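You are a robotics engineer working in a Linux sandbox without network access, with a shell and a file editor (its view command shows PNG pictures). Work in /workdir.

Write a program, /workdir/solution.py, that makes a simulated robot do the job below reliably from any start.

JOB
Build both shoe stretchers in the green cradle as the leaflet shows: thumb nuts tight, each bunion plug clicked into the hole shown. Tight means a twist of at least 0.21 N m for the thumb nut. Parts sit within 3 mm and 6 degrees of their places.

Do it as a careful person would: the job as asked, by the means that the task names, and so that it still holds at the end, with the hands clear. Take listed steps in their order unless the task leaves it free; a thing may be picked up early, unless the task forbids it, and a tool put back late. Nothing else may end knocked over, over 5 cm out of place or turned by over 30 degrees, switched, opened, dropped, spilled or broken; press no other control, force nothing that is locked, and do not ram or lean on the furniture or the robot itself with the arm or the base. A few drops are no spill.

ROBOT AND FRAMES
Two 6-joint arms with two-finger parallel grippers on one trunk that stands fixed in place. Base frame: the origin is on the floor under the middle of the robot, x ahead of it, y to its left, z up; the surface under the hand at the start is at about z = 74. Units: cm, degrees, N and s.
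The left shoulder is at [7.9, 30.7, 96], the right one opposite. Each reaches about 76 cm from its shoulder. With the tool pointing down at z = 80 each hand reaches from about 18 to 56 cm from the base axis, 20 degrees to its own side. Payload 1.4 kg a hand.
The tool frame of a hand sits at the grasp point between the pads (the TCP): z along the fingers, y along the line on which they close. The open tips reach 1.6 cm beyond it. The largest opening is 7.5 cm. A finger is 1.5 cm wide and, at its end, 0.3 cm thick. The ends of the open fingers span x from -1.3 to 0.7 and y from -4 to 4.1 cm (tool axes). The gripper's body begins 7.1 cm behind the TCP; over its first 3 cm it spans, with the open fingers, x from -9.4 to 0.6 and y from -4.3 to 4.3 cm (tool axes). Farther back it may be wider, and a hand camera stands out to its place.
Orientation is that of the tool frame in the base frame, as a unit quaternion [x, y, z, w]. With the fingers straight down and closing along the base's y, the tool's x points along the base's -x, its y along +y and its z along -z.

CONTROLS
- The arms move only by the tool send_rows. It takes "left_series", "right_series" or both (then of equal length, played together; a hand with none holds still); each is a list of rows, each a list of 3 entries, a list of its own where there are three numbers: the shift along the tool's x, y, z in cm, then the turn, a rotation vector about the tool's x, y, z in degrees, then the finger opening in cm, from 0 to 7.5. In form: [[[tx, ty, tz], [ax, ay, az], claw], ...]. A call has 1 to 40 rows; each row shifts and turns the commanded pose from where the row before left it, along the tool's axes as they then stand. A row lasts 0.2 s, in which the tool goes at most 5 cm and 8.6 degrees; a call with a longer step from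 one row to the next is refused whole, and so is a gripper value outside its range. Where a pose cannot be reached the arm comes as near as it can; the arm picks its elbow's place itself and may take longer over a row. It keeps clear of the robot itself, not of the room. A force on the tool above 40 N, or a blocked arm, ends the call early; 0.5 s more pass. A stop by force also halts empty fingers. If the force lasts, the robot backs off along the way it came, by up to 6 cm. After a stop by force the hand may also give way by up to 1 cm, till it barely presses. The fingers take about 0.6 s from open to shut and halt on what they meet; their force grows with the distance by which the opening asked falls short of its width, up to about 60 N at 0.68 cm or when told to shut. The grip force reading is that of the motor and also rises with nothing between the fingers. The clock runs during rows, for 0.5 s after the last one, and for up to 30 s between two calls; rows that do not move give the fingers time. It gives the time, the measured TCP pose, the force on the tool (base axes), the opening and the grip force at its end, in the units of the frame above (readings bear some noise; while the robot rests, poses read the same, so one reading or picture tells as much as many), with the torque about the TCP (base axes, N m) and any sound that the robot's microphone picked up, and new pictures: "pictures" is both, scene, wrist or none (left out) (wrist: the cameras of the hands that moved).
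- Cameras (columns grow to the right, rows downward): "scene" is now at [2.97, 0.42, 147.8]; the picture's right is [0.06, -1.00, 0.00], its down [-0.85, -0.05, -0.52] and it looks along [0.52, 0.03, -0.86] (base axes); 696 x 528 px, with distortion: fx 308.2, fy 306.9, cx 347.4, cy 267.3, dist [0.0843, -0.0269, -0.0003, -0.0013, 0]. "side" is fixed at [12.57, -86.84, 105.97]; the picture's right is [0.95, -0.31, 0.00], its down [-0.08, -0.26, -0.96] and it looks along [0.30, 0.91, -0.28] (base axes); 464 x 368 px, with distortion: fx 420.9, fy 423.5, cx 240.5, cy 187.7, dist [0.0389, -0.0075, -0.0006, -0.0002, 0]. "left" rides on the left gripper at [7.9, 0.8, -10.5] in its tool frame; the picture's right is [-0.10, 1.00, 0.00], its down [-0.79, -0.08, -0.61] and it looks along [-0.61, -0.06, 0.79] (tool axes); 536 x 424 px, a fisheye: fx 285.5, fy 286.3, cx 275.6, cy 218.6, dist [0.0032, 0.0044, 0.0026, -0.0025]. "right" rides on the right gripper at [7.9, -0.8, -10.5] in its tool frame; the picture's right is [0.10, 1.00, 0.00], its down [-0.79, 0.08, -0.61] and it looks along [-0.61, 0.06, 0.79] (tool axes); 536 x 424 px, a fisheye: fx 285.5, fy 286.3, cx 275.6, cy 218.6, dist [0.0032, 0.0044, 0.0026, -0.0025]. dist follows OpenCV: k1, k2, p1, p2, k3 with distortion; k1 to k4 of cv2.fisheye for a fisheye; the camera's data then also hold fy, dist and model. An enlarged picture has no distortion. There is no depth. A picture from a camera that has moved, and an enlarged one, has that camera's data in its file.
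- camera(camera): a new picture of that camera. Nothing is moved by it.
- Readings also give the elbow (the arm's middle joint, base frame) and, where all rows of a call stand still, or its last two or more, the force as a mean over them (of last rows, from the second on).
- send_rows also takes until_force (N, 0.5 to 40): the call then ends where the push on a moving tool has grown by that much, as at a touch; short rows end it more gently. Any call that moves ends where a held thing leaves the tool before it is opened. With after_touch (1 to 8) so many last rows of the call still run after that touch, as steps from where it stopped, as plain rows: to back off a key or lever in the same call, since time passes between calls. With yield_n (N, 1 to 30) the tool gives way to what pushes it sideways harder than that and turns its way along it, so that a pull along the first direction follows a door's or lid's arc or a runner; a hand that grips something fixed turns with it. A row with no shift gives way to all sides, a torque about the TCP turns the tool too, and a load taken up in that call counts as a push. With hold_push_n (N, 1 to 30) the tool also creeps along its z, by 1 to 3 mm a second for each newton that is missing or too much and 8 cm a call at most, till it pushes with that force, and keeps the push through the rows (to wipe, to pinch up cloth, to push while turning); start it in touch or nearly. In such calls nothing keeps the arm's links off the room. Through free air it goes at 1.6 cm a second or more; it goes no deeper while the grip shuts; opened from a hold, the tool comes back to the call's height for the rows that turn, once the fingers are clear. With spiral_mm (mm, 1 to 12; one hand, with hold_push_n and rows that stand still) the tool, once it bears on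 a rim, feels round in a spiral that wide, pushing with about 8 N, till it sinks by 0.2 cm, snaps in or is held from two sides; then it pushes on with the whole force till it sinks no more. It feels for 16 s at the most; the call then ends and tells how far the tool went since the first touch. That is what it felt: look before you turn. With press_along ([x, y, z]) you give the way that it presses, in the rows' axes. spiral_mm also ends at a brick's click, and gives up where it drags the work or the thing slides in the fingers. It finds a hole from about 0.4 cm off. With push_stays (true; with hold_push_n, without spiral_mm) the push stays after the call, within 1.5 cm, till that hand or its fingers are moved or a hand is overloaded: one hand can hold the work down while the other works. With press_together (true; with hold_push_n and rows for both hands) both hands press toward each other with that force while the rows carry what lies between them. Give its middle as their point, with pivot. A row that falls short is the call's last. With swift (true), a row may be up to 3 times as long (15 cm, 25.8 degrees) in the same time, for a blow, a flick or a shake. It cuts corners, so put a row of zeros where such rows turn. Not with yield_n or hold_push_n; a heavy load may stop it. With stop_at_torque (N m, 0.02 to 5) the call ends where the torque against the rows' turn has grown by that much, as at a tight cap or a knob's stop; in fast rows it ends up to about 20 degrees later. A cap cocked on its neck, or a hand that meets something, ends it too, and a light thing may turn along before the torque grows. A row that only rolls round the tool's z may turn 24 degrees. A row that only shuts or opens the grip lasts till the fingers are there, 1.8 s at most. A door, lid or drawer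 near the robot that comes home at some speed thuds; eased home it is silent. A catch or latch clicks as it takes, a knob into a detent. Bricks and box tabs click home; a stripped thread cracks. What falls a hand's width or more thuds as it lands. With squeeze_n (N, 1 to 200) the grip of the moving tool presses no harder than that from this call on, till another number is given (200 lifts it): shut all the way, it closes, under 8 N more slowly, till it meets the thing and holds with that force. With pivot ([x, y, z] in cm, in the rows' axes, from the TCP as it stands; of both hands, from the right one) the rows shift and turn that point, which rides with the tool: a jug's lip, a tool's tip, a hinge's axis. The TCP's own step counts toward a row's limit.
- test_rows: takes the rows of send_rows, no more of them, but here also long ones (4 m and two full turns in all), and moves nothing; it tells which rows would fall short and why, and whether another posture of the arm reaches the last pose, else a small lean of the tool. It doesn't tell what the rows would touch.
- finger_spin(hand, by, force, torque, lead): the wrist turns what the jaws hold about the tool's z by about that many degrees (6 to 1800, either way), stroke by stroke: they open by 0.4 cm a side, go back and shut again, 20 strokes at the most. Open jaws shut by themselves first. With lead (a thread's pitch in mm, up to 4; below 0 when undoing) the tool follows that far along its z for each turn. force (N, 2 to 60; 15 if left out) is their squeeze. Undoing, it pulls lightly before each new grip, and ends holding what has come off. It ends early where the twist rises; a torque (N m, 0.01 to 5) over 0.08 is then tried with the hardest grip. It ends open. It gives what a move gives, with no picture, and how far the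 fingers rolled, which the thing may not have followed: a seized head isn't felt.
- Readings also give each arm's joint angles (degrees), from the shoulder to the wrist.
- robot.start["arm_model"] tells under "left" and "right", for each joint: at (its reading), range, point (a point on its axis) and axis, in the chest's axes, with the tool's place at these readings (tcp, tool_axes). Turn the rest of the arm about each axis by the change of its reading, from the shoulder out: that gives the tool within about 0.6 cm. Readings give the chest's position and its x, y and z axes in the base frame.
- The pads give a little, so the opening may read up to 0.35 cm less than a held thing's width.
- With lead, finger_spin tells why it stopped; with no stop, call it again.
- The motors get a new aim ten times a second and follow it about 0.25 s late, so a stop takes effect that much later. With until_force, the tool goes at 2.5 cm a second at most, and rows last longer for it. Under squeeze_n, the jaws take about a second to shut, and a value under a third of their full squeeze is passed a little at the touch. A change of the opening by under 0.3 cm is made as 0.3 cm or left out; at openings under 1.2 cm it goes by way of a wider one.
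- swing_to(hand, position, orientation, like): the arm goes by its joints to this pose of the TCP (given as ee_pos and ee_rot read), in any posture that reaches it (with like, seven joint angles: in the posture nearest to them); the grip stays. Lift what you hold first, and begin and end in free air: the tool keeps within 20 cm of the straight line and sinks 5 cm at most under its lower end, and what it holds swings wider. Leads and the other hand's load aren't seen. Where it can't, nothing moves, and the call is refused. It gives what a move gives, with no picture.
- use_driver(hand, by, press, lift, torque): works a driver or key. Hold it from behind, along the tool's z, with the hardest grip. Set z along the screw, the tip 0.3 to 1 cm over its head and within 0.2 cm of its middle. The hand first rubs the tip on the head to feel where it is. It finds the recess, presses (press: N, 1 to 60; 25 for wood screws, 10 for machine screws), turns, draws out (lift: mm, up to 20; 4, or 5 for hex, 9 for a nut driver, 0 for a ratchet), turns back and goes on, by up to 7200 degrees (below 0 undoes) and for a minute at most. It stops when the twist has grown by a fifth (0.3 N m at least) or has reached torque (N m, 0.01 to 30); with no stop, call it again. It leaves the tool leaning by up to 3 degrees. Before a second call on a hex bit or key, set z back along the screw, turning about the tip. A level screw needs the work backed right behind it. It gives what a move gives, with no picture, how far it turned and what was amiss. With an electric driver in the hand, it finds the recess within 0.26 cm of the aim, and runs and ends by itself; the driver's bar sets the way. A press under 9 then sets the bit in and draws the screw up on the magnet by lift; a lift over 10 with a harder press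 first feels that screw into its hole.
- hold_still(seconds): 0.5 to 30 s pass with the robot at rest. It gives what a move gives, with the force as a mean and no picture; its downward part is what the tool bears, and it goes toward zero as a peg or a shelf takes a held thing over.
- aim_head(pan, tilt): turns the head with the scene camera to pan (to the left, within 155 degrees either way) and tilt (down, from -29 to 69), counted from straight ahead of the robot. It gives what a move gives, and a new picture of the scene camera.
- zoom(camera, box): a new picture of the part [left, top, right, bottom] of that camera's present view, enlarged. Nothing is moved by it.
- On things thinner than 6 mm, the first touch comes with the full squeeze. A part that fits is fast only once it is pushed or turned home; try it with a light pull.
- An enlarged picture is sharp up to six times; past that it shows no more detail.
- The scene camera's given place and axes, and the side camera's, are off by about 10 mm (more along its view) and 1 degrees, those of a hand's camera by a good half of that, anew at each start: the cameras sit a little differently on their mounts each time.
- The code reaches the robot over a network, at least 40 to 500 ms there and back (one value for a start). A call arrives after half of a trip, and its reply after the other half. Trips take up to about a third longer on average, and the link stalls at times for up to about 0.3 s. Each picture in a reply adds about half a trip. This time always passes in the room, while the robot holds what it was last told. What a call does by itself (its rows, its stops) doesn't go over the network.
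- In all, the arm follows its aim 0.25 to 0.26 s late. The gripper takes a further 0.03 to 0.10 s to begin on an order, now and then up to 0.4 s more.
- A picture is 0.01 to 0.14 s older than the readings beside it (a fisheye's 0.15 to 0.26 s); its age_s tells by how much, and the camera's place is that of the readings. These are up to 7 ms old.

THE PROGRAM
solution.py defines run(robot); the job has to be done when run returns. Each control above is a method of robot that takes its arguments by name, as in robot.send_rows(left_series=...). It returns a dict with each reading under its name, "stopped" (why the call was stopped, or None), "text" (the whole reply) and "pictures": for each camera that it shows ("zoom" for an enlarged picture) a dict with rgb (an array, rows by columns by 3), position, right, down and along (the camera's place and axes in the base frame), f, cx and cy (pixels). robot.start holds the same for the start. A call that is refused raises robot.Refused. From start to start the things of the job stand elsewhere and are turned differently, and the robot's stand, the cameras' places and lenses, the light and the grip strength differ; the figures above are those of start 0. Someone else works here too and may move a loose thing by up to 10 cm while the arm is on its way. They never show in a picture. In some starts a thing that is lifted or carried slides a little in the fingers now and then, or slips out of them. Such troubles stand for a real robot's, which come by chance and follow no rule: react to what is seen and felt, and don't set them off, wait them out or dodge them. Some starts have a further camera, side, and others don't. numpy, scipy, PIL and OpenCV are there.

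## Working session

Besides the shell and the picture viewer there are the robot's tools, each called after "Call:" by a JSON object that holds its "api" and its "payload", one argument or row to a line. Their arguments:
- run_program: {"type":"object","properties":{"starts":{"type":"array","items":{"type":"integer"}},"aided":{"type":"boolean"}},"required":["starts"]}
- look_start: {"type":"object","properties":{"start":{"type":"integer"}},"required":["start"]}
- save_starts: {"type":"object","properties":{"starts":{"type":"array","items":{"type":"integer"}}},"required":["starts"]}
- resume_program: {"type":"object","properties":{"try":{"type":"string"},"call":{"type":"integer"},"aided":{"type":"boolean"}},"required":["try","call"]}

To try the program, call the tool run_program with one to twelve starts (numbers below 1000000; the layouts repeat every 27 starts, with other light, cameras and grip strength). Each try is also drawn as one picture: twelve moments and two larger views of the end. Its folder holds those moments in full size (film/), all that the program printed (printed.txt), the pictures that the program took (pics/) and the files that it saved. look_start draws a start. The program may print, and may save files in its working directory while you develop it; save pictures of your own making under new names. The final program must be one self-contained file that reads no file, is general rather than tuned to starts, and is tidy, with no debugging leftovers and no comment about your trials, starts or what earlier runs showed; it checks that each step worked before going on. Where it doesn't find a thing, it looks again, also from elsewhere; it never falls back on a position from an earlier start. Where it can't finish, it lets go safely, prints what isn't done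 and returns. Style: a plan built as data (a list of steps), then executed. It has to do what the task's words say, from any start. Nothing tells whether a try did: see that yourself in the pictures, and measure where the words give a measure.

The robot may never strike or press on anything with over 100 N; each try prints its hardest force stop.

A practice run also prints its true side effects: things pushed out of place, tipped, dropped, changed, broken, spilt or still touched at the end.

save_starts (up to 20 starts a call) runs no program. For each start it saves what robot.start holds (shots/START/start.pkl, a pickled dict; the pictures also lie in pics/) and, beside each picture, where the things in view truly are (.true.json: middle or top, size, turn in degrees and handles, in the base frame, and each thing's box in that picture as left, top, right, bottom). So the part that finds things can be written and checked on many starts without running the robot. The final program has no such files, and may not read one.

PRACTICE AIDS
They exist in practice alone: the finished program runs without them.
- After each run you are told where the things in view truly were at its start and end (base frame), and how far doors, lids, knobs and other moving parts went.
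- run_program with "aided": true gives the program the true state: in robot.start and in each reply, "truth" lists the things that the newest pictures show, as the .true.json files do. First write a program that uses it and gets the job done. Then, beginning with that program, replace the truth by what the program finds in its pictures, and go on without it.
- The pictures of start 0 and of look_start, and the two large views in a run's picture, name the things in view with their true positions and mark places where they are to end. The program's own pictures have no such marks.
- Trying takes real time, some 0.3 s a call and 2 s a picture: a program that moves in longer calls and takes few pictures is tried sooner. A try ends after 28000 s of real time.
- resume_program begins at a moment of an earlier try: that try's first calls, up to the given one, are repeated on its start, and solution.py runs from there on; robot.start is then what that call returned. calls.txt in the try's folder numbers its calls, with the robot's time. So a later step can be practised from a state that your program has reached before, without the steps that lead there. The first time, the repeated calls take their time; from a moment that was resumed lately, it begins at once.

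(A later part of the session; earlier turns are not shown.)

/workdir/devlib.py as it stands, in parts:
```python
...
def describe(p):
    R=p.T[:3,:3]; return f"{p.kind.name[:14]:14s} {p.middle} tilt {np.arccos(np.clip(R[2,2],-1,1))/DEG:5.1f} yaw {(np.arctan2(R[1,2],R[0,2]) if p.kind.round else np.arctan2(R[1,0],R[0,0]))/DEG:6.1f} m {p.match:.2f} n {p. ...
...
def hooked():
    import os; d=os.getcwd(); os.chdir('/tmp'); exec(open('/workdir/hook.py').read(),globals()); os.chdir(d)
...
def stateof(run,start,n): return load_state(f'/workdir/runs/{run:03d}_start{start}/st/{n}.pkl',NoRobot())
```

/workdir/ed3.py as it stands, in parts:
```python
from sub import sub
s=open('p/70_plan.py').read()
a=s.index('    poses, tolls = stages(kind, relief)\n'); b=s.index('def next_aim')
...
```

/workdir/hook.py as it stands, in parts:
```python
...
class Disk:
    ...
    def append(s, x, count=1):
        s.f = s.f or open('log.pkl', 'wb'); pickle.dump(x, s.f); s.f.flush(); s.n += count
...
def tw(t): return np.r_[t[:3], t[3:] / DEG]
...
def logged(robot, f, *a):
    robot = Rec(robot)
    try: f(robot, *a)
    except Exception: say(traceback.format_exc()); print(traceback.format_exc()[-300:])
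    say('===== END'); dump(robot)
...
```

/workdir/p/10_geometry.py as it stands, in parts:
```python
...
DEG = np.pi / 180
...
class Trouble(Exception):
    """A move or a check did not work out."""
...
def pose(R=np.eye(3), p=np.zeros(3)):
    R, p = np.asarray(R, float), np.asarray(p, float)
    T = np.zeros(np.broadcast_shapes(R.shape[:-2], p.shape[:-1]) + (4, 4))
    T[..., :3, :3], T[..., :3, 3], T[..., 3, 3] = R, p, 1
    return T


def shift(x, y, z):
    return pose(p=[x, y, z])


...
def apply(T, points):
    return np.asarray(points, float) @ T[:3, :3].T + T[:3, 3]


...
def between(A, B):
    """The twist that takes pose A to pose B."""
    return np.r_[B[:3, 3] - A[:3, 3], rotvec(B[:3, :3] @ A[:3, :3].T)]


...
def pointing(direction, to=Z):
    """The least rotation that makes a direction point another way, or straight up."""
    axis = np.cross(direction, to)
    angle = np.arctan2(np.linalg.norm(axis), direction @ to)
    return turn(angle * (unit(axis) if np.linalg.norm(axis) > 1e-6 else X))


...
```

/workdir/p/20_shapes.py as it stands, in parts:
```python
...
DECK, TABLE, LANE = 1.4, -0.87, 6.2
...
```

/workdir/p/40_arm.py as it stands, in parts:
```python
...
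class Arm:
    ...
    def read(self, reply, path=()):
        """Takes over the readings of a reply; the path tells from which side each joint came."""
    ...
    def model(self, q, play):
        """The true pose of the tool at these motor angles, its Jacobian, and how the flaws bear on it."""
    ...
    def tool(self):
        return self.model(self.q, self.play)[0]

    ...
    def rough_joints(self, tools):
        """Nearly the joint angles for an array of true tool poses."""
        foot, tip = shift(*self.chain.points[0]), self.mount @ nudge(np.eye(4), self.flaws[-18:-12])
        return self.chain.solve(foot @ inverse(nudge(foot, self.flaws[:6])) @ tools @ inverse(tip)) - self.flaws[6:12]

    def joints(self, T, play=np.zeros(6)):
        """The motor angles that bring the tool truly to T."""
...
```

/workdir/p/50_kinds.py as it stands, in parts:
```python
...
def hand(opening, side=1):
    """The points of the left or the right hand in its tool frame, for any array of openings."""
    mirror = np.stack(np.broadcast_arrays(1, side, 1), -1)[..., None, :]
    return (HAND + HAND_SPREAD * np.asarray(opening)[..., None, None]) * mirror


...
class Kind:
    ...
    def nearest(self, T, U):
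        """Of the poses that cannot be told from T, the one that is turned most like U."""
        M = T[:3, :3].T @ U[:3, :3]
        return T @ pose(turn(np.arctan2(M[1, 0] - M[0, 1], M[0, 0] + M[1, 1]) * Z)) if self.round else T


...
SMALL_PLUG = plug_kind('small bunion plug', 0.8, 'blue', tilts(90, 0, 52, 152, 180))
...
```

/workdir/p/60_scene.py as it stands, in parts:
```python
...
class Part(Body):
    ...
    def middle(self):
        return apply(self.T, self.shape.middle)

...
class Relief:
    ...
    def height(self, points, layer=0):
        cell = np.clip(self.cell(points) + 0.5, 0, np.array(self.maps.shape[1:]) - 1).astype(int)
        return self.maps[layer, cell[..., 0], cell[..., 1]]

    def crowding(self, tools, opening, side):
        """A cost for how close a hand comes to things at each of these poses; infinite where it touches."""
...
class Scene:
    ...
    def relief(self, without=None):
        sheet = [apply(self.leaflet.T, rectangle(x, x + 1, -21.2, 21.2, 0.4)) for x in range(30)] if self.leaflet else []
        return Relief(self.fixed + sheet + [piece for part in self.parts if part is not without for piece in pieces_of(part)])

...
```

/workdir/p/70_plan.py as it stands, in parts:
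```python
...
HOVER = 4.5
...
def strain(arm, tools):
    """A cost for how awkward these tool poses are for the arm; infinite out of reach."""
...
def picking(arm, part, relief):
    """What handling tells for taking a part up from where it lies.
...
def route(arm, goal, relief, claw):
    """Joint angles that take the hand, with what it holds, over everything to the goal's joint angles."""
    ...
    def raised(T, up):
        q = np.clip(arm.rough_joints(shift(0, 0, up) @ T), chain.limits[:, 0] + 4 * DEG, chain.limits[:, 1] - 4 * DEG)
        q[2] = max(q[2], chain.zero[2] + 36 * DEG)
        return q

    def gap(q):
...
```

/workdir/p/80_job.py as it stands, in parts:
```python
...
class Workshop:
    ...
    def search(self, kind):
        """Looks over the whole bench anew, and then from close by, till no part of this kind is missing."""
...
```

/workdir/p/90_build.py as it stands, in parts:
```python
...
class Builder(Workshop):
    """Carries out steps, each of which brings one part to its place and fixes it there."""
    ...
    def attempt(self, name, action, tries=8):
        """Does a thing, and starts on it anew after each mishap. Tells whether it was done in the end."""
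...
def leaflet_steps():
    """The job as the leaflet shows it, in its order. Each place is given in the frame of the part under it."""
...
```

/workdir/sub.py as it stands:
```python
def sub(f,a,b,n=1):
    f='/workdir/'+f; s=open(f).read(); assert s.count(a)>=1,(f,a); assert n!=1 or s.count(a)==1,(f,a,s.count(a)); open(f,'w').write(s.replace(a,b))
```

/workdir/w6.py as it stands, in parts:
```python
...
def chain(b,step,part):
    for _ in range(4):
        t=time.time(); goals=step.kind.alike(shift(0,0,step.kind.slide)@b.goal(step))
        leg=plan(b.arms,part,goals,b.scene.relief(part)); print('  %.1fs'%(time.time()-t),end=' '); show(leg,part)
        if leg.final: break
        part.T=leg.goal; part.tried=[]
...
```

View /workdir/viz/m.png

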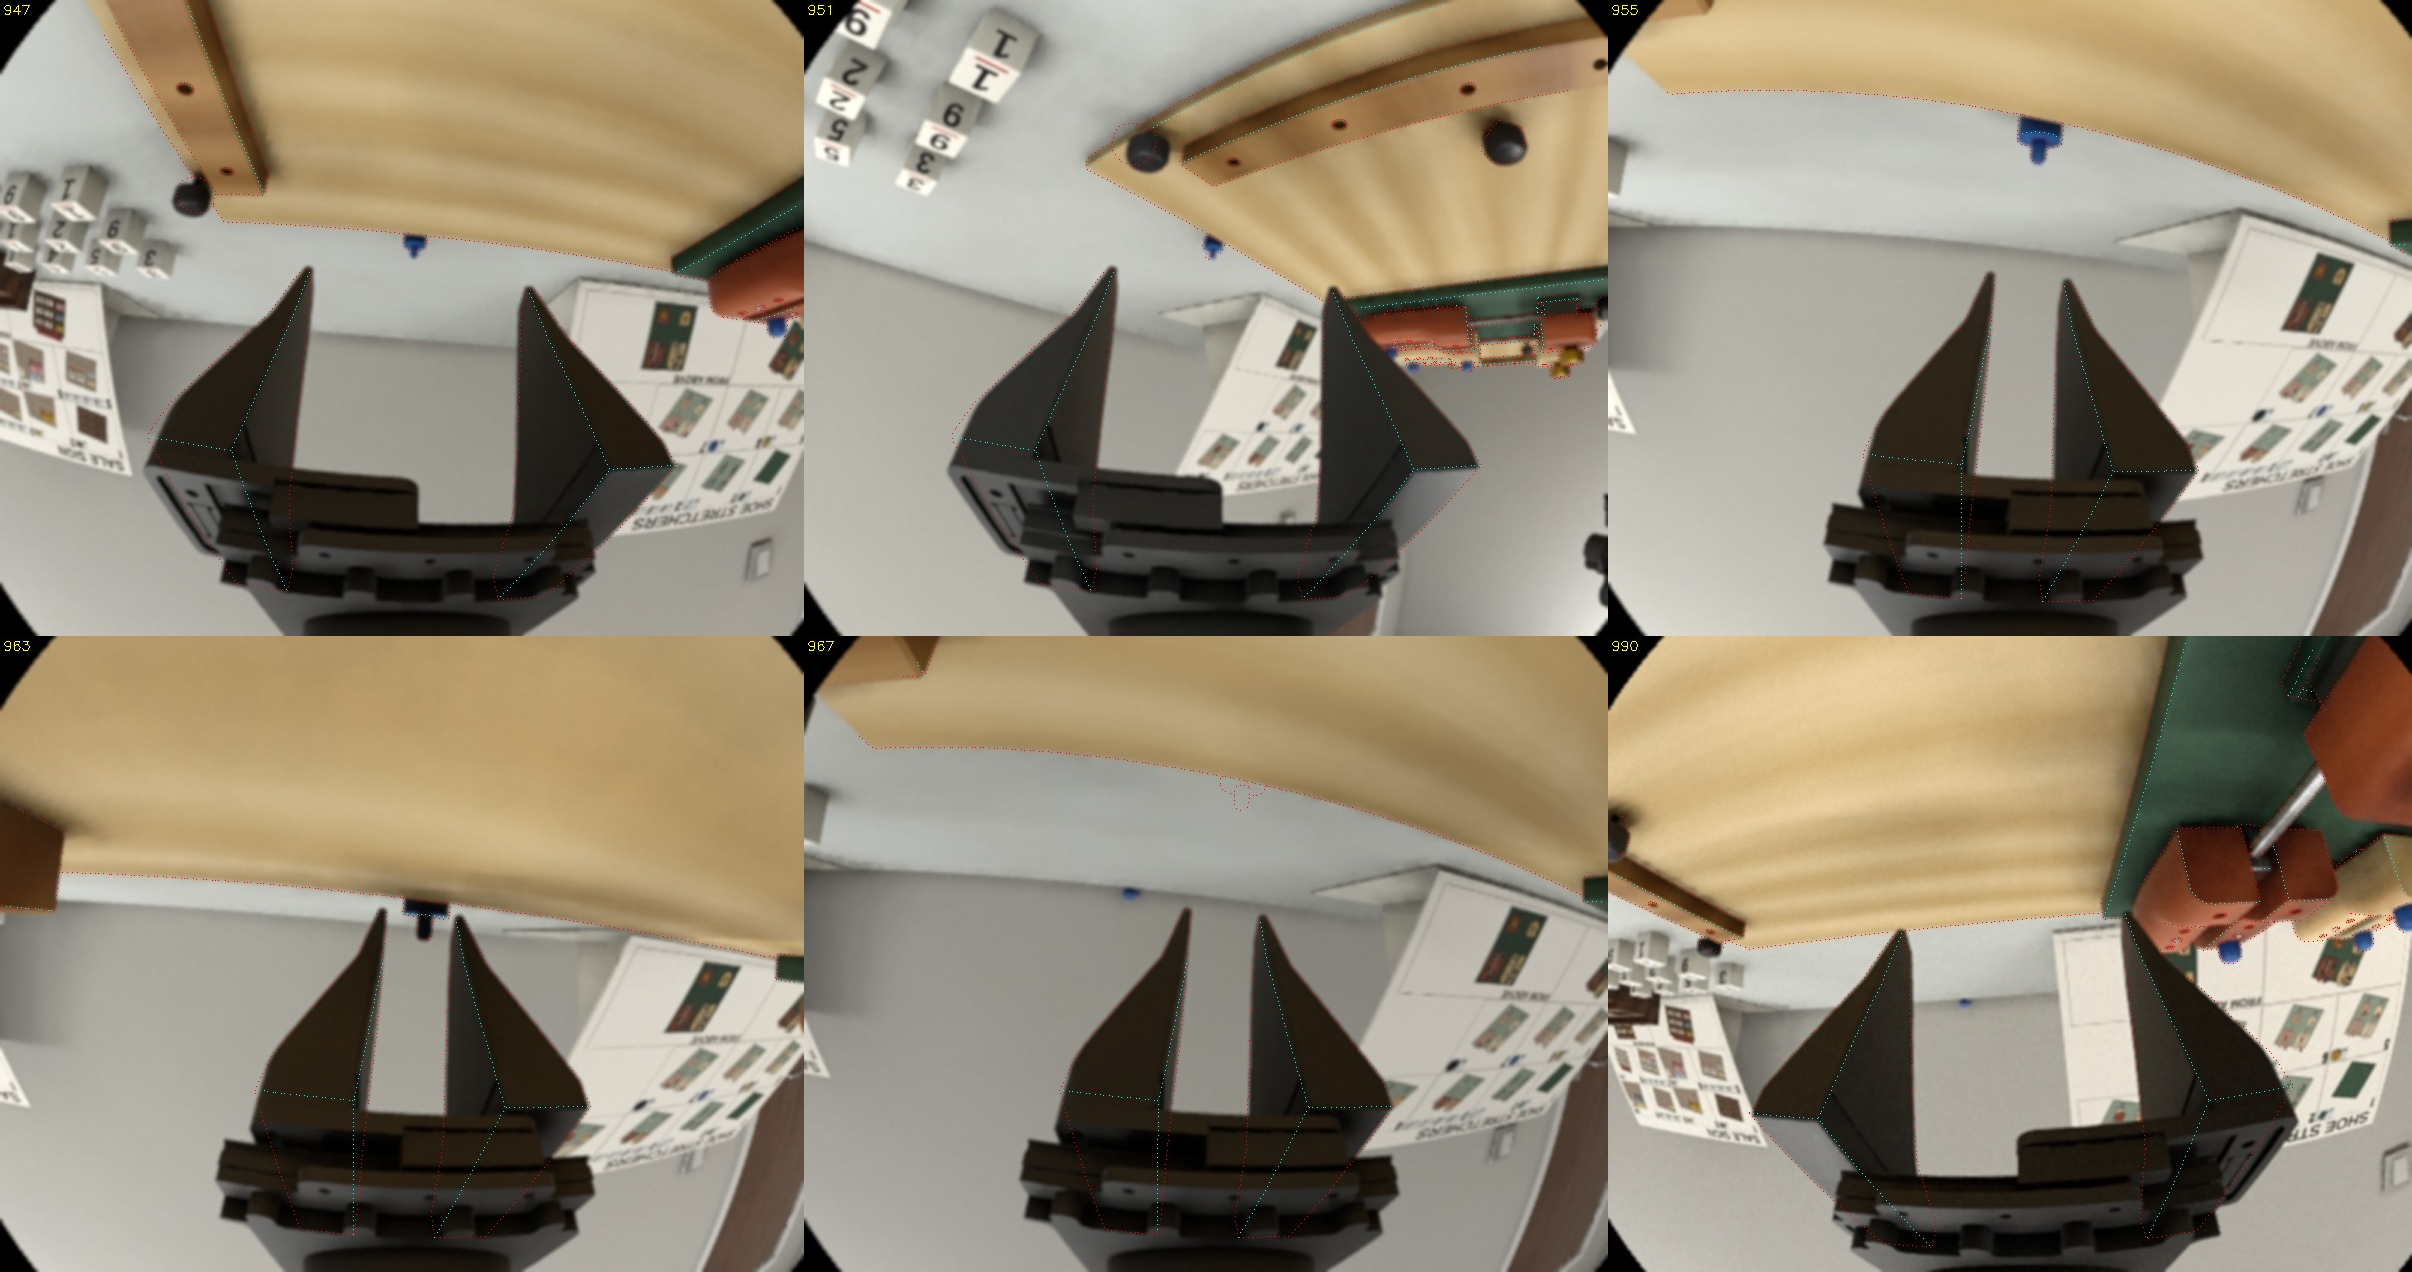

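```bash
cd /workdir && cp -r p p_bak6 && cat > ed.py <<'EOF'
from sub import sub
sub('p/70_plan.py','''        q = np.clip(arm.rough_joints(shift(0, 0, up) @ T), chain.limits[:, 0] + 4 * DEG, chain.limits[:, 1] - 4 * DEG)
        q[2] = max(q[2], chain.zero[2] + 36 * DEG)
        return q
''','''        q = arm.rough_joints(shift(0, 0, up) @ T)
        q = q + max(0, chain.zero[2] + 36 * DEG - q[2]) * chain.signs * (0, -0.5, 1, -0.5, 0, 0)     # keeps the elbow bent
        return np.clip(q, chain.limits[:, 0] + 4 * DEG, chain.limits[:, 1] - 4 * DEG)
''')
EOF
PYTHONPATH=. python3 ed.py && cat > g2.py <<'EOF'
exec(open('devlib.py').read()); hooked()
b=stateof(45,20,1072)
part=max((p for p in b.scene.parts if p.kind is SMALL_PLUG and not p.seated),key=lambda p:p.middle[0])
print(describe(part), b.arms[0].chain.signs)
rel=b.scene.relief(part)
for arm in b.arms:
    c,st,aim=picking(arm,part,rel)
    for g in np.argsort(c)[:6]:
        if not np.isfinite(c[g]): break
        G=part.kind.grips[g]; T=st[g]@G.tool@shift(0,aim[g],0)
        q=arm.rough_joints(T)
        print(arm.name,round(c[g],1),'grip',G.middle,G.cost,'aside',aim[g],'strain',strain(arm,T[None]),'crowd',rel.crowding(T[None],G.opening,arm.side),'lean',round(np.arccos(-T[2,2])/DEG),'askew',round(np.arcsin(T[2,1])/DEG),'skew',tw(between(part.kind.nearest(part.T,st[g]),st[g]))[3:],'q',q/DEG,'yaw',round(np.arctan2(T[1,2],T[0,2])/DEG))
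        try:
            path=route(arm,arm.joints(shift(0,0,HOVER)@T),b.scene.relief(),G.opening)
            pts=hand(G.opening,arm.side); gaps=[]
            for q in path[-12:]:
                W=apply(arm.model(q,arm.play)[0],pts); gaps.append((W[:,2]-rel.height(W,3)).min())
            print('    route',len(path),np.array(gaps))
        except Trouble as e: print('   ',e)
EOF
python3 g2.py
```

```text
small bunion p [ 16.24 -15.42   0.81] tilt  90.0 yaw  -41.4 m 0.67 n 82 [1. 1. 1. 1. 1. 1.]
left 41.5 grip [0.  0.  0.5] 1.0 aside -0.85 strain [inf] crowd [3.2] lean 52 askew -16 skew [ 3.46  3.88 45.71] q [ 24.69  86.28  24.33  17.72 104.59  29.49] yaw -7
    route 26 [6.72 5.92 4.26 3.34 4.13 6.67 6.67 6.57 6.75 5.96 5.32 4.52]
left 42.5 grip [0.  0.  0.5] 1.0 aside -0.85 strain [inf] crowd [3.2] lean 53 askew -17 skew [ 6.63  7.47 47.82] q [ 25.35  86.2   24.82  17.28 107.95  32.77] yaw -4
    route 26 [6.7  5.92 4.26 3.34 4.13 7.17 7.17 6.46 6.63 6.1  5.32 4.52]
left 43.0 grip [0.  0.  0.5] 6.5 aside -0.4 strain [inf] crowd [3.2] lean 53 askew -17 skew [ 6.63  7.47 47.82] q [ 24.93  83.79  29.59  14.85 107.63  32.49] yaw -4
    route 25 [7.21 6.73 5.94 4.31 3.37 4.17 6.62 6.62 6.31 6.29 5.3  4.61]
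left 44.1 grip [0.  0.  0.5] 6.5 aside -0.4 strain [13.44] crowd [9.] lean 55 askew -13 skew [-6.56 -7.5  47.79] q [ 25.42  81.17  36.53   8.1  108.06  26.1 ] yaw -4
    route 24 [8.75 5.6  3.93 4.26 2.55 1.62 1.96 4.8  4.8  5.25 4.76 4.25]
left 45.3 grip [0.  0.  0.8] 1.2 aside -0.85 strain [17.38] crowd [9.] lean 55 askew -13 skew [-6.56 -7.5  47.79] q [ 25.69  84.23  30.39  11.22 108.28  26.27] yaw -4
    route 25 [5.62 3.95 4.29 2.56 1.65 1.99 4.83 4.83 5.38 4.99 4.94 4.56]
left 45.6 grip [0.  0.  0.5] 6.5 aside -0.85 strain [12.21] crowd [9.] lean 56 askew -14 skew [-3.39 -3.9  45.7 ] q [ 25.38  80.24  38.93   5.41 106.62  25.72] yaw -6
    route 23 [12.99 10.11  7.12  5.55  6.04  4.51  4.02  4.21  7.07  7.07  6.13  4.66]
```

```bash
cd /workdir && cat > g2.py <<'EOF'
exec(open('devlib.py').read()); hooked()
def show(b,part,n=5):
  print(describe(part))
  rel=b.scene.relief(part)
  for arm in b.arms:
    c,st,aim=picking(arm,part,rel)
    for g in np.argsort(c)[:n]:
        if not np.isfinite(c[g]): break
        G=part.kind.grips[g]; T=st[g]@G.tool@shift(0,aim[g],0)
        q=arm.rough_joints(T)
        print(arm.name,round(c[g],1),'grip',G.middle,G.cost,'aside',aim[g],'strain',strain(arm,(st[g]@G.tool)[None]),'crowd',rel.crowding(T[None],G.opening,arm.side),'lean',round(np.arccos(-T[2,2])/DEG),'askew',round(np.arcsin(T[2,1])/DEG),'skew',tw(between(part.kind.nearest(part.T,st[g]),st[g]))[3:],'q',np.round(q/DEG),'yaw',round(np.arctan2(T[1,2],T[0,2])/DEG))
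if __name__=='__main__':
  b1=stateof(45,20,1072)
  good=max((p for p in b1.scene.parts if p.kind is SMALL_PLUG and not p.seated),key=lambda p:p.middle[0])
  b=stateof(45,20,45)
  part=max((p for p in b.scene.parts if p.kind is SMALL_PLUG and not p.seated),key=lambda p:p.middle[0]); part.T=good.T
  show(b,part)
  b=stateof(39,16,938)
  part=max((p for p in b.scene.parts if p.kind is SMALL_PLUG and not p.seated),key=lambda p:p.middle[0])
  R=pointing(-Z); part.T=pose(R,(18.59,-30.46,TABLE+1.4))
  show(b,part,8)
EOF
python3 g2.py
```

```text
small bunion p [ 16.24 -15.42   0.81] tilt  90.0 yaw  -41.4 m 0.00 n 0
left 36.0 grip [0.  0.  0.5] 6.5 aside -0.4 strain [12.94] crowd [3.2] lean 54 askew -17 skew [ 8.8   9.95 33.17] q [22. 80. 38.  7. 95. 23.] yaw -17
left 36.6 grip [0.  0.  0.5] 1.0 aside -0.85 strain [12.82] crowd [3.2] lean 54 askew -17 skew [ 8.8   9.95 33.17] q [23. 81. 36.  8. 96. 23.] yaw -17
left 37.6 grip [0.  0.  0.5] 6.5 aside 0.85 strain [16.71] crowd [3.2] lean 52 askew 30 skew [ -0.01   0.01 -15.  ] q [ 23.  81.  35.  10.  86. -45.] yaw -30
left 37.9 grip [0.  0.  0.8] 6.7 aside -0.4 strain [14.56] crowd [3.2] lean 54 askew -17 skew [ 8.8   9.95 33.17] q [22. 82. 35.  9. 95. 23.] yaw -17
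left 39.1 grip [0.  0.  0.5] 6.5 aside -0.85 strain [12.9] crowd [0.7] lean 56 askew -30 skew [ 0.03 -0.01 45.  ] q [21. 78. 45. -0. 93. 36.] yaw -19
small bunion p [ 18.59 -30.46   0.23] tilt 180.0 yaw  -90.0 m 0.00 n 0
right 32.8 grip [ 0.    0.   -0.75] 13.0 aside 0.0 strain [15.68] crowd [3.2] lean 55 askew 0 skew [-0. -0. -0.] q [16. 83. 32. 12. 91.  2.] yaw 15
right 36.2 grip [ 0.    0.   -0.75] 18.5 aside 0.0 strain [16.09] crowd [0.7] lean 55 askew 0 skew [-0. -0. -0.] q [16. 83. 32. 12. 91.  2.] yaw 15
right 49.7 grip [ 0.    0.   -0.75] 18.5 aside 0.0 strain [15.57] crowd [3.2] lean 57 askew -14 skew [-15.  -0.  -0.] q [ 20.  83.  33.   9. 102.  -8.] yaw 6
right 49.8 grip [ 0.    0.   -0.75] 13.0 aside 0.0 strain [15.3] crowd [9.] lean 57 askew -14 skew [-15.  -0.  -0.] q [ 20.  83.  34.   9. 102.  -8.] yaw 6
right 49.8 grip [ 0.    0.   -0.75] 13.0 aside 0.0 strain [18.97] crowd [0.7] lean 53 askew 15 skew [14.83 -1.96 -0.  ] q [15. 84. 30. 15. 93. 22.] yaw 11
right 60.3 grip [ 0.    0.   -0.75] 13.0 aside 0.0 strain [20.05] crowd [0.7] lean 55 askew 30 skew [29.64 -4.   -0.  ] q [11. 84. 33. 10. 79. 30.] yaw 24
right 61.0 grip [ 0.    0.   -0.75] 18.5 aside 0.4 strain [14.23] crowd [9.] lean 57 askew 14 skew [14.83 -1.96  0.  ] q [13. 81. 36.  8. 80. 11.] yaw 25
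right 61.0 grip [ 0.    0.   -0.75] 13.0 aside 0.0 strain [12.36] crowd [9.] lean 57 askew 27 skew [29.64  4.    0.  ] q [ 16.  78.  46.   1. 102.  42.] yaw 2
```

```bash
cd /workdir && cat > e30.py <<'EOF'
def far(robot):
    steps = leaflet_steps(); b = Builder(robot, steps)
    b.attempt('survey', b.survey, 3)
    for i in (1, 4, 5): b.attempt(steps[i].name, partial(b.do, steps[i]), 3)
    farrun(b)
def farrun(b):
    steps = b.steps = leaflet_steps()
    near = [p for p in b.scene.parts if p.kind is SMALL_PLUG and not p.seated and p.middle[0] < 13]
    old = Builder.choose
    def choose(self, step):
        if sum(p.kind is step.kind for p in self.scene.parts) < self.wanted[step.kind]: self.search(step.kind)
        c = [p for p in self.scene.parts if p.kind is step.kind and not p.seated and p not in near]
        if not c: raise Trouble('none')
        return c[0]
    Builder.choose = choose
    b.attempt(steps[13].name, partial(b.do, steps[13]), 4)
    b.attempt('withdrawal', b.withdraw, 3)
def run(robot): logged(robot, far)
EOF
./mk e30.py
```

```text
(no output)
```

Call:
{"api": "run_program", "payload": {
  "starts": [20,16]
}}

```text
start 20: the program ran to its end; ended at 532 s after 307 calls; force stops 0; side effects: none; picture: runs/046_start20/film.png
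truly, at the start (base frame, cm): stretcher spindle middle [55.0, 38.0, 78.1], turned 0.0 degrees; left beech toe half middle [63.1, 53.9, 76.7], turned 0.0 degrees; right beech toe half middle [63.1, 46.2, 76.7], turned 0.0 degrees; beech heel block middle [41.2, 51.4, 76.3], turned -92.0 degrees; stretcher spindle middle [55.0, 1.0, 78.1], turned 0.0 degrees; left cedar toe half middle [63.1, -7.1, 76.7], turned 0.0 degrees; right cedar toe half middle [63.1, -14.8, 76.7], turned 0.0 degrees; cedar heel block middle [47.2, -7.5, 76.3], turned -12.0 degrees; thumb nut middle [39.0, 57.6, 75.8], turned 168.0 degrees; thumb nut middle [39.7, -18.6, 75.8], turned 4.0 degrees; small bunion plug middle [54.1, 45.0, 75.7], turned -118.0 degrees; small bunion plug middle [41.9, 63.4, 75.7], turned -5.0 degrees; small bunion plug middle [38.9, -2.4, 75.7], turned -4.0 degrees; small bunion plug middle [71.5, 4.2, 75.7], turned -42.0 degrees; large bunion plug middle [70.0, 58.5, 76.0], turned 36.0 degrees; large bunion plug middle [36.4, 4.6, 75.1], turned -80.0 degrees
truly, at the end (base frame, cm): stretcher spindle middle [55.0, 38.0, 78.1], turned 0.0 degrees; left beech toe half middle [63.1, 53.9, 76.7], turned 0.0 degrees; right beech toe half middle [63.1, 46.2, 76.7], turned 0.0 degrees; beech heel block middle [41.2, 51.4, 76.3], turned -92.0 degrees; stretcher spindle middle [53.9, 13.3, 79.5], turned 0.0 degrees; left cedar toe half middle [64.0, 16.0, 78.7], turned -1.0 degrees; right cedar toe half middle [64.1, 10.8, 78.7], turned 0.0 degrees; cedar heel block middle [47.2, -7.5, 76.3], turned -12.0 degrees; thumb nut middle [39.0, 57.6, 75.8], turned 168.0 degrees; thumb nut middle [39.7, -18.6, 75.8], turned 4.0 degrees; small bunion plug middle [54.0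, 45.1, 75.7], turned 153.0 degrees; small bunion plug middle [41.9, 63.3, 75.7], turned -95.0 degrees; small bunion plug middle [38.9, -2.5, 75.7], turned -94.0 degrees; small bunion plug middle [71.3, 4.1, 75.7], turned -116.0 degrees; large bunion plug middle [70.0, 58.5, 76.0], turned 36.0 degrees; large bunion plug middle [36.4, 4.6, 75.1], turned -80.0 degrees
left cedar toe half: the left arm stopped: stopped in row 7 (left hand): the held thing left the tool; the commanded pose is now the measured one
small bunion plug in the right cedar toe half: the left arm does not reach that far
small bunion plug in the right cedar toe half: the hand does not get to the small bunion plug
small bunion plug in the right cedar toe half: the left arm does not reach that far
small bunion plug in the right cedar toe half: the left arm does not reach that far

start 16: the program ran to its end; ended at 599 s after 320 calls; force stops 0; side effects: none; picture: runs/046_start16/film.png
truly, at the start (base frame, cm): stretcher spindle middle [55.0, 38.0, 78.1], turned 0.0 degrees; left beech toe half middle [63.1, 53.9, 76.7], turned 0.0 degrees; right beech toe half middle [63.1, 46.2, 76.7], turned 0.0 degrees; beech heel block middle [38.7, 61.6, 76.3], turned -81.0 degrees; stretcher spindle middle [55.0, 1.0, 78.1], turned 0.0 degrees; left cedar toe half middle [63.1, -7.1, 76.7], turned 0.0 degrees; right cedar toe half middle [63.1, -14.8, 76.7], turned 0.0 degrees; cedar heel block middle [50.3, -8.3, 76.3], turned 173.0 degrees; thumb nut middle [38.6, 45.8, 75.8], turned 143.0 degrees; thumb nut middle [36.3, -17.3, 75.4], turned -90.0 degrees; small bunion plug middle [53.1, 47.8, 75.7], turned -2.0 degrees; small bunion plug middle [45.8, 55.6, 75.7],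 turned -38.0 degrees; small bunion plug middle [74.3, -10.9, 75.1], turned 152.0 degrees; small bunion plug middle [43.0, -18.0, 75.7], turned -117.0 degrees; large bunion plug middle [49.9, 44.2, 76.0], turned -114.0 degrees; large bunion plug middle [51.4, -16.5, 76.0], turned 2.0 degrees
truly, at the end (base frame, cm): stretcher spindle middle [55.0, 38.0, 78.1], turned 0.0 degrees; left beech toe half middle [63.1, 53.9, 76.7], turned 0.0 degrees; right beech toe half middle [63.1, 46.2, 76.7], turned 0.0 degrees; beech heel block middle [38.7, 61.6, 76.3], turned -81.0 degrees; stretcher spindle middle [54.0, 13.3, 79.5], turned 0.0 degrees; left cedar toe half middle [64.1, 15.8, 78.7], turned -1.0 degrees; right cedar toe half middle [64.1, 10.7, 78.7], turned 1.0 degrees; cedar heel block middle [50.3, -8.3, 76.3], turned 173.0 degrees; thumb nut middle [38.6, 45.8, 75.8], turned 143.0 degrees; thumb nut middle [36.3, -17.3, 75.4], turned -90.0 degrees; small bunion plug middle [53.1, 48.0, 75.7], turned 87.0 degrees; small bunion plug middle [45.7, 55.5, 75.7], turned -124.0 degrees; small bunion plug middle [74.7, -15.4, 74.8], turned 178.0 degrees; small bunion plug middle [42.9, -17.9, 75.7], turned 160.0 degrees; large bunion plug middle [49.9, 44.2, 76.0], turned -114.0 degrees; large bunion plug middle [51.4, -16.5, 76.0], turned 2.0 degrees
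small bunion plug in the right cedar toe half: the right arm does not reach that far
small bunion plug in the right cedar toe half: the hand does not get to the small bunion plug
small bunion plug in the right cedar toe half: the hand does not get to the small bunion plug
small bunion plug in the right cedar toe half: the right arm does not reach that far
```

```bash
cd /workdir; for s in 20 16; do echo == $s; grep -E "mount" runs/046_start$s/dev.txt; sed -n '/===== small/,$p' runs/046_start$s/dev.txt | cut -c1-200 | head -90; done
```

```text
== 20
[10]   mount left [-0.24 -0.68  0.8  -0.27  0.08 -0.1 ]
[13]   mount left [-0.4  -0.72  1.17 -0.55  0.02 -0.13]
[16]   mount left [-0.37 -0.69  1.1  -0.45  0.12 -0.08]
[21]   mount right [ 0.96  0.41 -0.75 -0.45 -0.27 -0.76]
[24]   mount right [ 0.9   0.43 -0.66 -0.41 -0.24 -0.74]
[27]   mount right [ 0.89  0.45 -0.61 -0.4  -0.25 -0.65]
[206] ===== small bunion plug in the right cedar toe half clock 338.7
[209]   look l corr [-0.01 -0.05 -0.03 -0.   -0.02 -0.01] b 0.76/330 
[215]   look r corr [ 0.04 -0.03  0.03 -0.08  0.07 -0.13] b 0.71/390 
[216] examined small bunion p [ 16.15 -15.4    0.8 ] tilt  90.0 yaw  -41.3 m 0.67 n 83
[216] pick small bunion p [ 16.15 -15.4    0.8 ] tilt  90.0 yaw  -41.3 m 0.67 n 83 left STAGE [-7.35 31.24  0.72] price 63.6 lean 55 45 mid [0.  0.  0.5] aside -0.85
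[221]   look l corr [-0.14 -0.03 -0.08  0.12 -0.05  0.06] b 0.70/238 
[223]   look l corr [-0.05 -0.14  0.15 -0.15 -0.16 -0.04] b 0.71/247 
[225]   look l corr [-0.   -0.09  0.19 -0.13 -0.16 -0.05] b 0.64/290 
[227]   look l corr [ 0.01  0.13 -0.    0.03  0.07  0.12] b 0.63/295 
[229]   look l corr [0.02 0.13 0.07 0.02 0.   0.13] b 0.65/280 
[231]   look l corr [-0.01  0.05 -0.    0.02  0.04  0.11] b 0.61/287 
[231] NOTE TROUBLE Trouble the left arm does not reach that far | joints < line < move < pick < bring < do < attempt
[238] ===== small bunion plug in the right cedar toe half clock 395.1
[241]   look l corr [ 0.04 -0.12  0.06 -0.07 -0.09 -0.14] b 0.76/324 
[247]   look r corr [ 0.03 -0.02  0.03 -0.06  0.07 -0.11] b 0.70/392 
[248] examined small bunion p [ 16.28 -15.46   0.8 ] tilt  90.0 yaw  -40.1 m 0.68 n 84
[248] pick small bunion p [ 16.28 -15.46   0.8 ] tilt  90.0 yaw  -40.1 m 0.68 n 84 left STAGE [-13.71 -19.71   0.72] price 71.6 lean 56 50 mid [0.  0.  0.8] aside -0.4
[253]   look l corr [-0.01 -0.06 -0.05  0.02 -0.16  0.03] b 0.70/250 
[255]   look l corr [ 0.01  0.06  0.02  0.   -0.02  0.03] b 0.69/264 
[257]   look l corr [ 0.03  0.03  0.07 -0.04  0.02  0.04] b 0.64/283 
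[259]   look l corr [0.04 0.08 0.03 0.02 0.   0.07] b 0.65/292 
[261]   look l corr [-0.04 -0.09 -0.01 -0.08  0.01 -0.05] b 0.65/282 
[263]   look l corr [-0.01 -0.04  0.06 -0.01 -0.03 -0.01] b 0.61/300 
[265]   look l corr [-0.03  0.    0.03  0.1   0.04  0.03] b 0.59/302 
[266] NOTE TROUBLE Trouble the hand does not get to the small bunion plug | pick < bring < do < attempt
[272] ===== small bunion plug in the right cedar toe half clock 455.1
[275]   look l corr [ 0.01 -0.08 -0.   -0.01 -0.02 -0.12] b 0.77/315 
[281]   look r corr [ 0.02 -0.02  0.01 -0.13  0.06 -0.09] b 0.71/384 
[282] examined small bunion p [ 15.84 -15.34   0.79] tilt  90.4 yaw  -25.3 m 0.68 n 85
[282] pick small bunion p [ 15.84 -15.34   0.79] tilt  90.4 yaw  -25.3 m 0.68 n 85 left STAGE [-13.71 -19.71   0.72] price 57.1 lean 54 50 mid [0.  0.  0.8] aside -0.85
[285] NOTE TROUBLE Trouble the left arm does not reach that far | joints < travel < pick < bring < do < attempt
[292] ===== small bunion plug in the right cedar toe half clock 495.7
[295]   look l corr [ 0.05 -0.06  0.01 -0.06 -0.04 -0.  ] b 0.76/332 
[301]   look r corr [ 0.02 -0.02  0.02 -0.06  0.04 -0.03] b 0.71/403 
[302] examined small bunion p [ 16.05 -15.41   0.8 ] tilt  90.3 yaw  -25.5 m 0.68 n 83
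[302] pick small bunion p [ 16.05 -15.41   0.8 ] tilt  90.3 yaw  -25.5 m 0.68 n 83 left STAGE [-10.43  22.25   1.01] price 57.9 lean 54 25 mid [0.  0.  0.5] aside -0.85
[305] NOTE TROUBLE Trouble the left arm does not reach that far | joints < travel < pick < bring < do < attempt
[307] ===== END
[307] ===== peak MB ['916800'] cpu 95
== 16
[10]   mount left [ 0.26  0.24 -0.28  0.1   0.19 -0.49]
[13]   mount left [ 0.1   0.25  0.06 -0.02  0.18 -0.16]
[16]   mount left [ 0.13  0.25  0.    0.    0.22 -0.23]
[21]   mount right [ 0.2  -0.39 -0.62 -0.63 -0.39 -0.36]
[24]   mount right [-0.   -0.51 -0.24 -0.69 -0.4  -1.15]
[27]   mount right [ 0.03 -0.52 -0.29 -0.78 -0.38 -1.09]
[208] ===== small bunion plug in the right cedar toe half clock 404.8
[213]   look r corr [ 0.02  0.13 -0.07  0.03 -0.13 -0.05] b 0.69/390 
[217]   look r corr [-0.04 -0.03  0.02 -0.05 -0.01 -0.08] b 0.77/414 
[221]   look r corr [ 0.14  0.1  -0.04  0.08 -0.05  0.1 ] b 0.74/835 
[222] examined small bunion p [ 18.76 -30.42   0.18] tilt 179.6 yaw  168.1 m 0.72 n 58
[222] pick small bunion p [ 18.76 -30.42   0.18] tilt 179.6 yaw  168.1 m 0.72 n 58 right STAGE [-10.65 -34.24   0.72] price 86.5 lean 55 35 mid [ 0.    0.   -0.75] aside 0.4
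[225]   look r corr [ 0.02  0.    0.1  -0.02 -0.1   0.03] b 0.84/175 
[227]   look r corr [ 0.01 -0.03  0.03  0.03 -0.04 -0.05] b 0.83/200 
[229]   look r corr [-0.    0.15  0.01 -0.01 -0.1   0.12] b 0.79/200 
[231]   look r corr [ 0.03 -0.04  0.02  0.   -0.11 -0.01] b 0.81/201 
[233]   look r corr [ 0.02 -0.07 -0.01 -0.01 -0.06 -0.03] b 0.80/200 
[235]   look r corr [-0.01 -0.   -0.06 -0.07  0.04  0.03] b 0.81/199 
[237]   look r corr [ 0.05  0.05  0.05  0.02 -0.05  0.04] b 0.80/204 
[239]   look r corr [-0.01 -0.   -0.07 -0.08  0.05  0.03] b 0.81/194 
[239] NOTE TROUBLE Trouble the right arm does not reach that far | joints < line < move < pick < bring < do < attempt
[245] NOTE forgot small bunion p [ 18.94 -30.35   0.07] tilt 179.2 yaw -177.1 m 0.36 n 40
[245] ===== small bunion plug in the right cedar toe half clock 411.6
[247] SEARCH small bunion plug 3 s
[247]    new small bunion p [ 18.91 -35.23  -0.07] tilt  90.0 yaw   89.3 m 0.79 n 19
[250]   look r corr [-0.04  0.18 -0.04  0.02 -0.21  0.13] b 0.71/327 
[254]   look r corr [-0.05 -0.01  0.01 -0.04  0.07 -0.04] b 0.80/400 
[255] examined small bunion p [ 19.06 -35.3   -0.07] tilt  90.2 yaw   93.1 m 0.68 n 67
[255] pick small bunion p [ 19.06 -35.3   -0.07] tilt  90.2 yaw   93.1 m 0.68 n 67 right STAGE [-10.2  -22.5    0.72] price 71.0 lean 55 20 mid [0.  0.  0.5] aside 0.85
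[258]   look r corr [-0.01 -0.05  0.08  0.01 -0.12 -0.09] b 0.75/246 
[260]   look r corr [ 0.02  0.03  0.02  0.02 -0.14  0.03] b 0.77/258 
[262]   look r corr [ 0.09 -0.12  0.05  0.01 -0.11 -0.13] b 0.73/269 
[264]   look r corr [ 0.04 -0.05  0.01 -0.02 -0.04 -0.08] b 0.73/269 
[266]   look r corr [ 0.03 -0.02  0.03 -0.06 -0.05 -0.04] b 0.74/268 
[268]   look r corr [-0.   -0.04  0.01 -0.03  0.01 -0.05] b 0.75/261 
[270]   look r corr [ 0.04 -0.07 -0.   -0.01 -0.03 -0.12] b 0.75/262 
[271] NOTE TROUBLE Trouble the hand does not get to the small bunion plug | pick < bring < do < attempt
[278] ===== small bunion plug in the right cedar toe half clock 411.6
[281]   look r corr [-0.05  0.09 -0.04  0.03 -0.16  0.05] b 0.70/328 
[285]   look r corr [-0.04  0.02  0.   -0.02  0.05 -0.  ] b 0.77/408 
[286] examined small bunion p [ 19.04 -34.73  -0.08] tilt  90.7 yaw   85.5 m 0.70 n 66
[286] pick small bunion p [ 19.04 -34.73  -0.08] tilt  90.7 yaw   85.5 m 0.70 n 66 right STAGE [ -7.5  -16.8    0.72] price 69.2 lean 57 40 mid [0.  0.  0.8] aside -0.85
[289]   look r corr [-0.03 -0.02  0.03 -0.05 -0.08 -0.13] b 0.79/252 
[291]   look r corr [ 0.01 -0.04  0.03  0.   -0.11 -0.05] b 0.73/353 
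[293]   look r corr [ 0.03  0.08  0.07  0.04 -0.2   0.11] b 0.72/343 
[295]   look r corr [ 0.02  0.    0.05  0.01 -0.07  0.01] b 0.72/337 
[297]   look r corr [ 0.   -0.   -0.   -0.   -0.01 -0.01] b 0.72/338 
[299]   look r corr [ 0.01  0.01  0.01  0.01 -0.03  0.02] b 0.71/332 
[301]   look r corr [ 0.01 -0.01  0.03  0.01 -0.04  0.  ] b 0.72/326 
[302] NOTE TROUBLE Trouble the hand does not get to the small bunion plug | pick < bring < do < attempt
[309] ===== small bunion plug in the right cedar toe half clock 411.6
[312]   look r corr [-0.03  0.08 -0.08  0.05 -0.09  0.03] b 0.70/306 
[316]   look r corr [-0.03  0.01  0.01  0.02  0.05 -0.04] b 0.77/409 
[317] examined small bunion p [ 19.21 -34.82  -0.08] tilt  91.0 yaw   82.9 m 0.69 n 73
[317] pick small bunion p [ 19.21 -34.82  -0.08] tilt  91.0 yaw   82.9 m 0.69 n 73 right STAGE [-10.58 -16.79   0.72] price 68.2 lean 53 35 mid [0.  0.  0.8] aside -0.85
[318] NOTE TROUBLE Trouble the right arm does not reach that far | joints < travel < pick < bring < do < attempt
[320] ===== END
[320] ===== peak MB ['916116'] cpu 85
```

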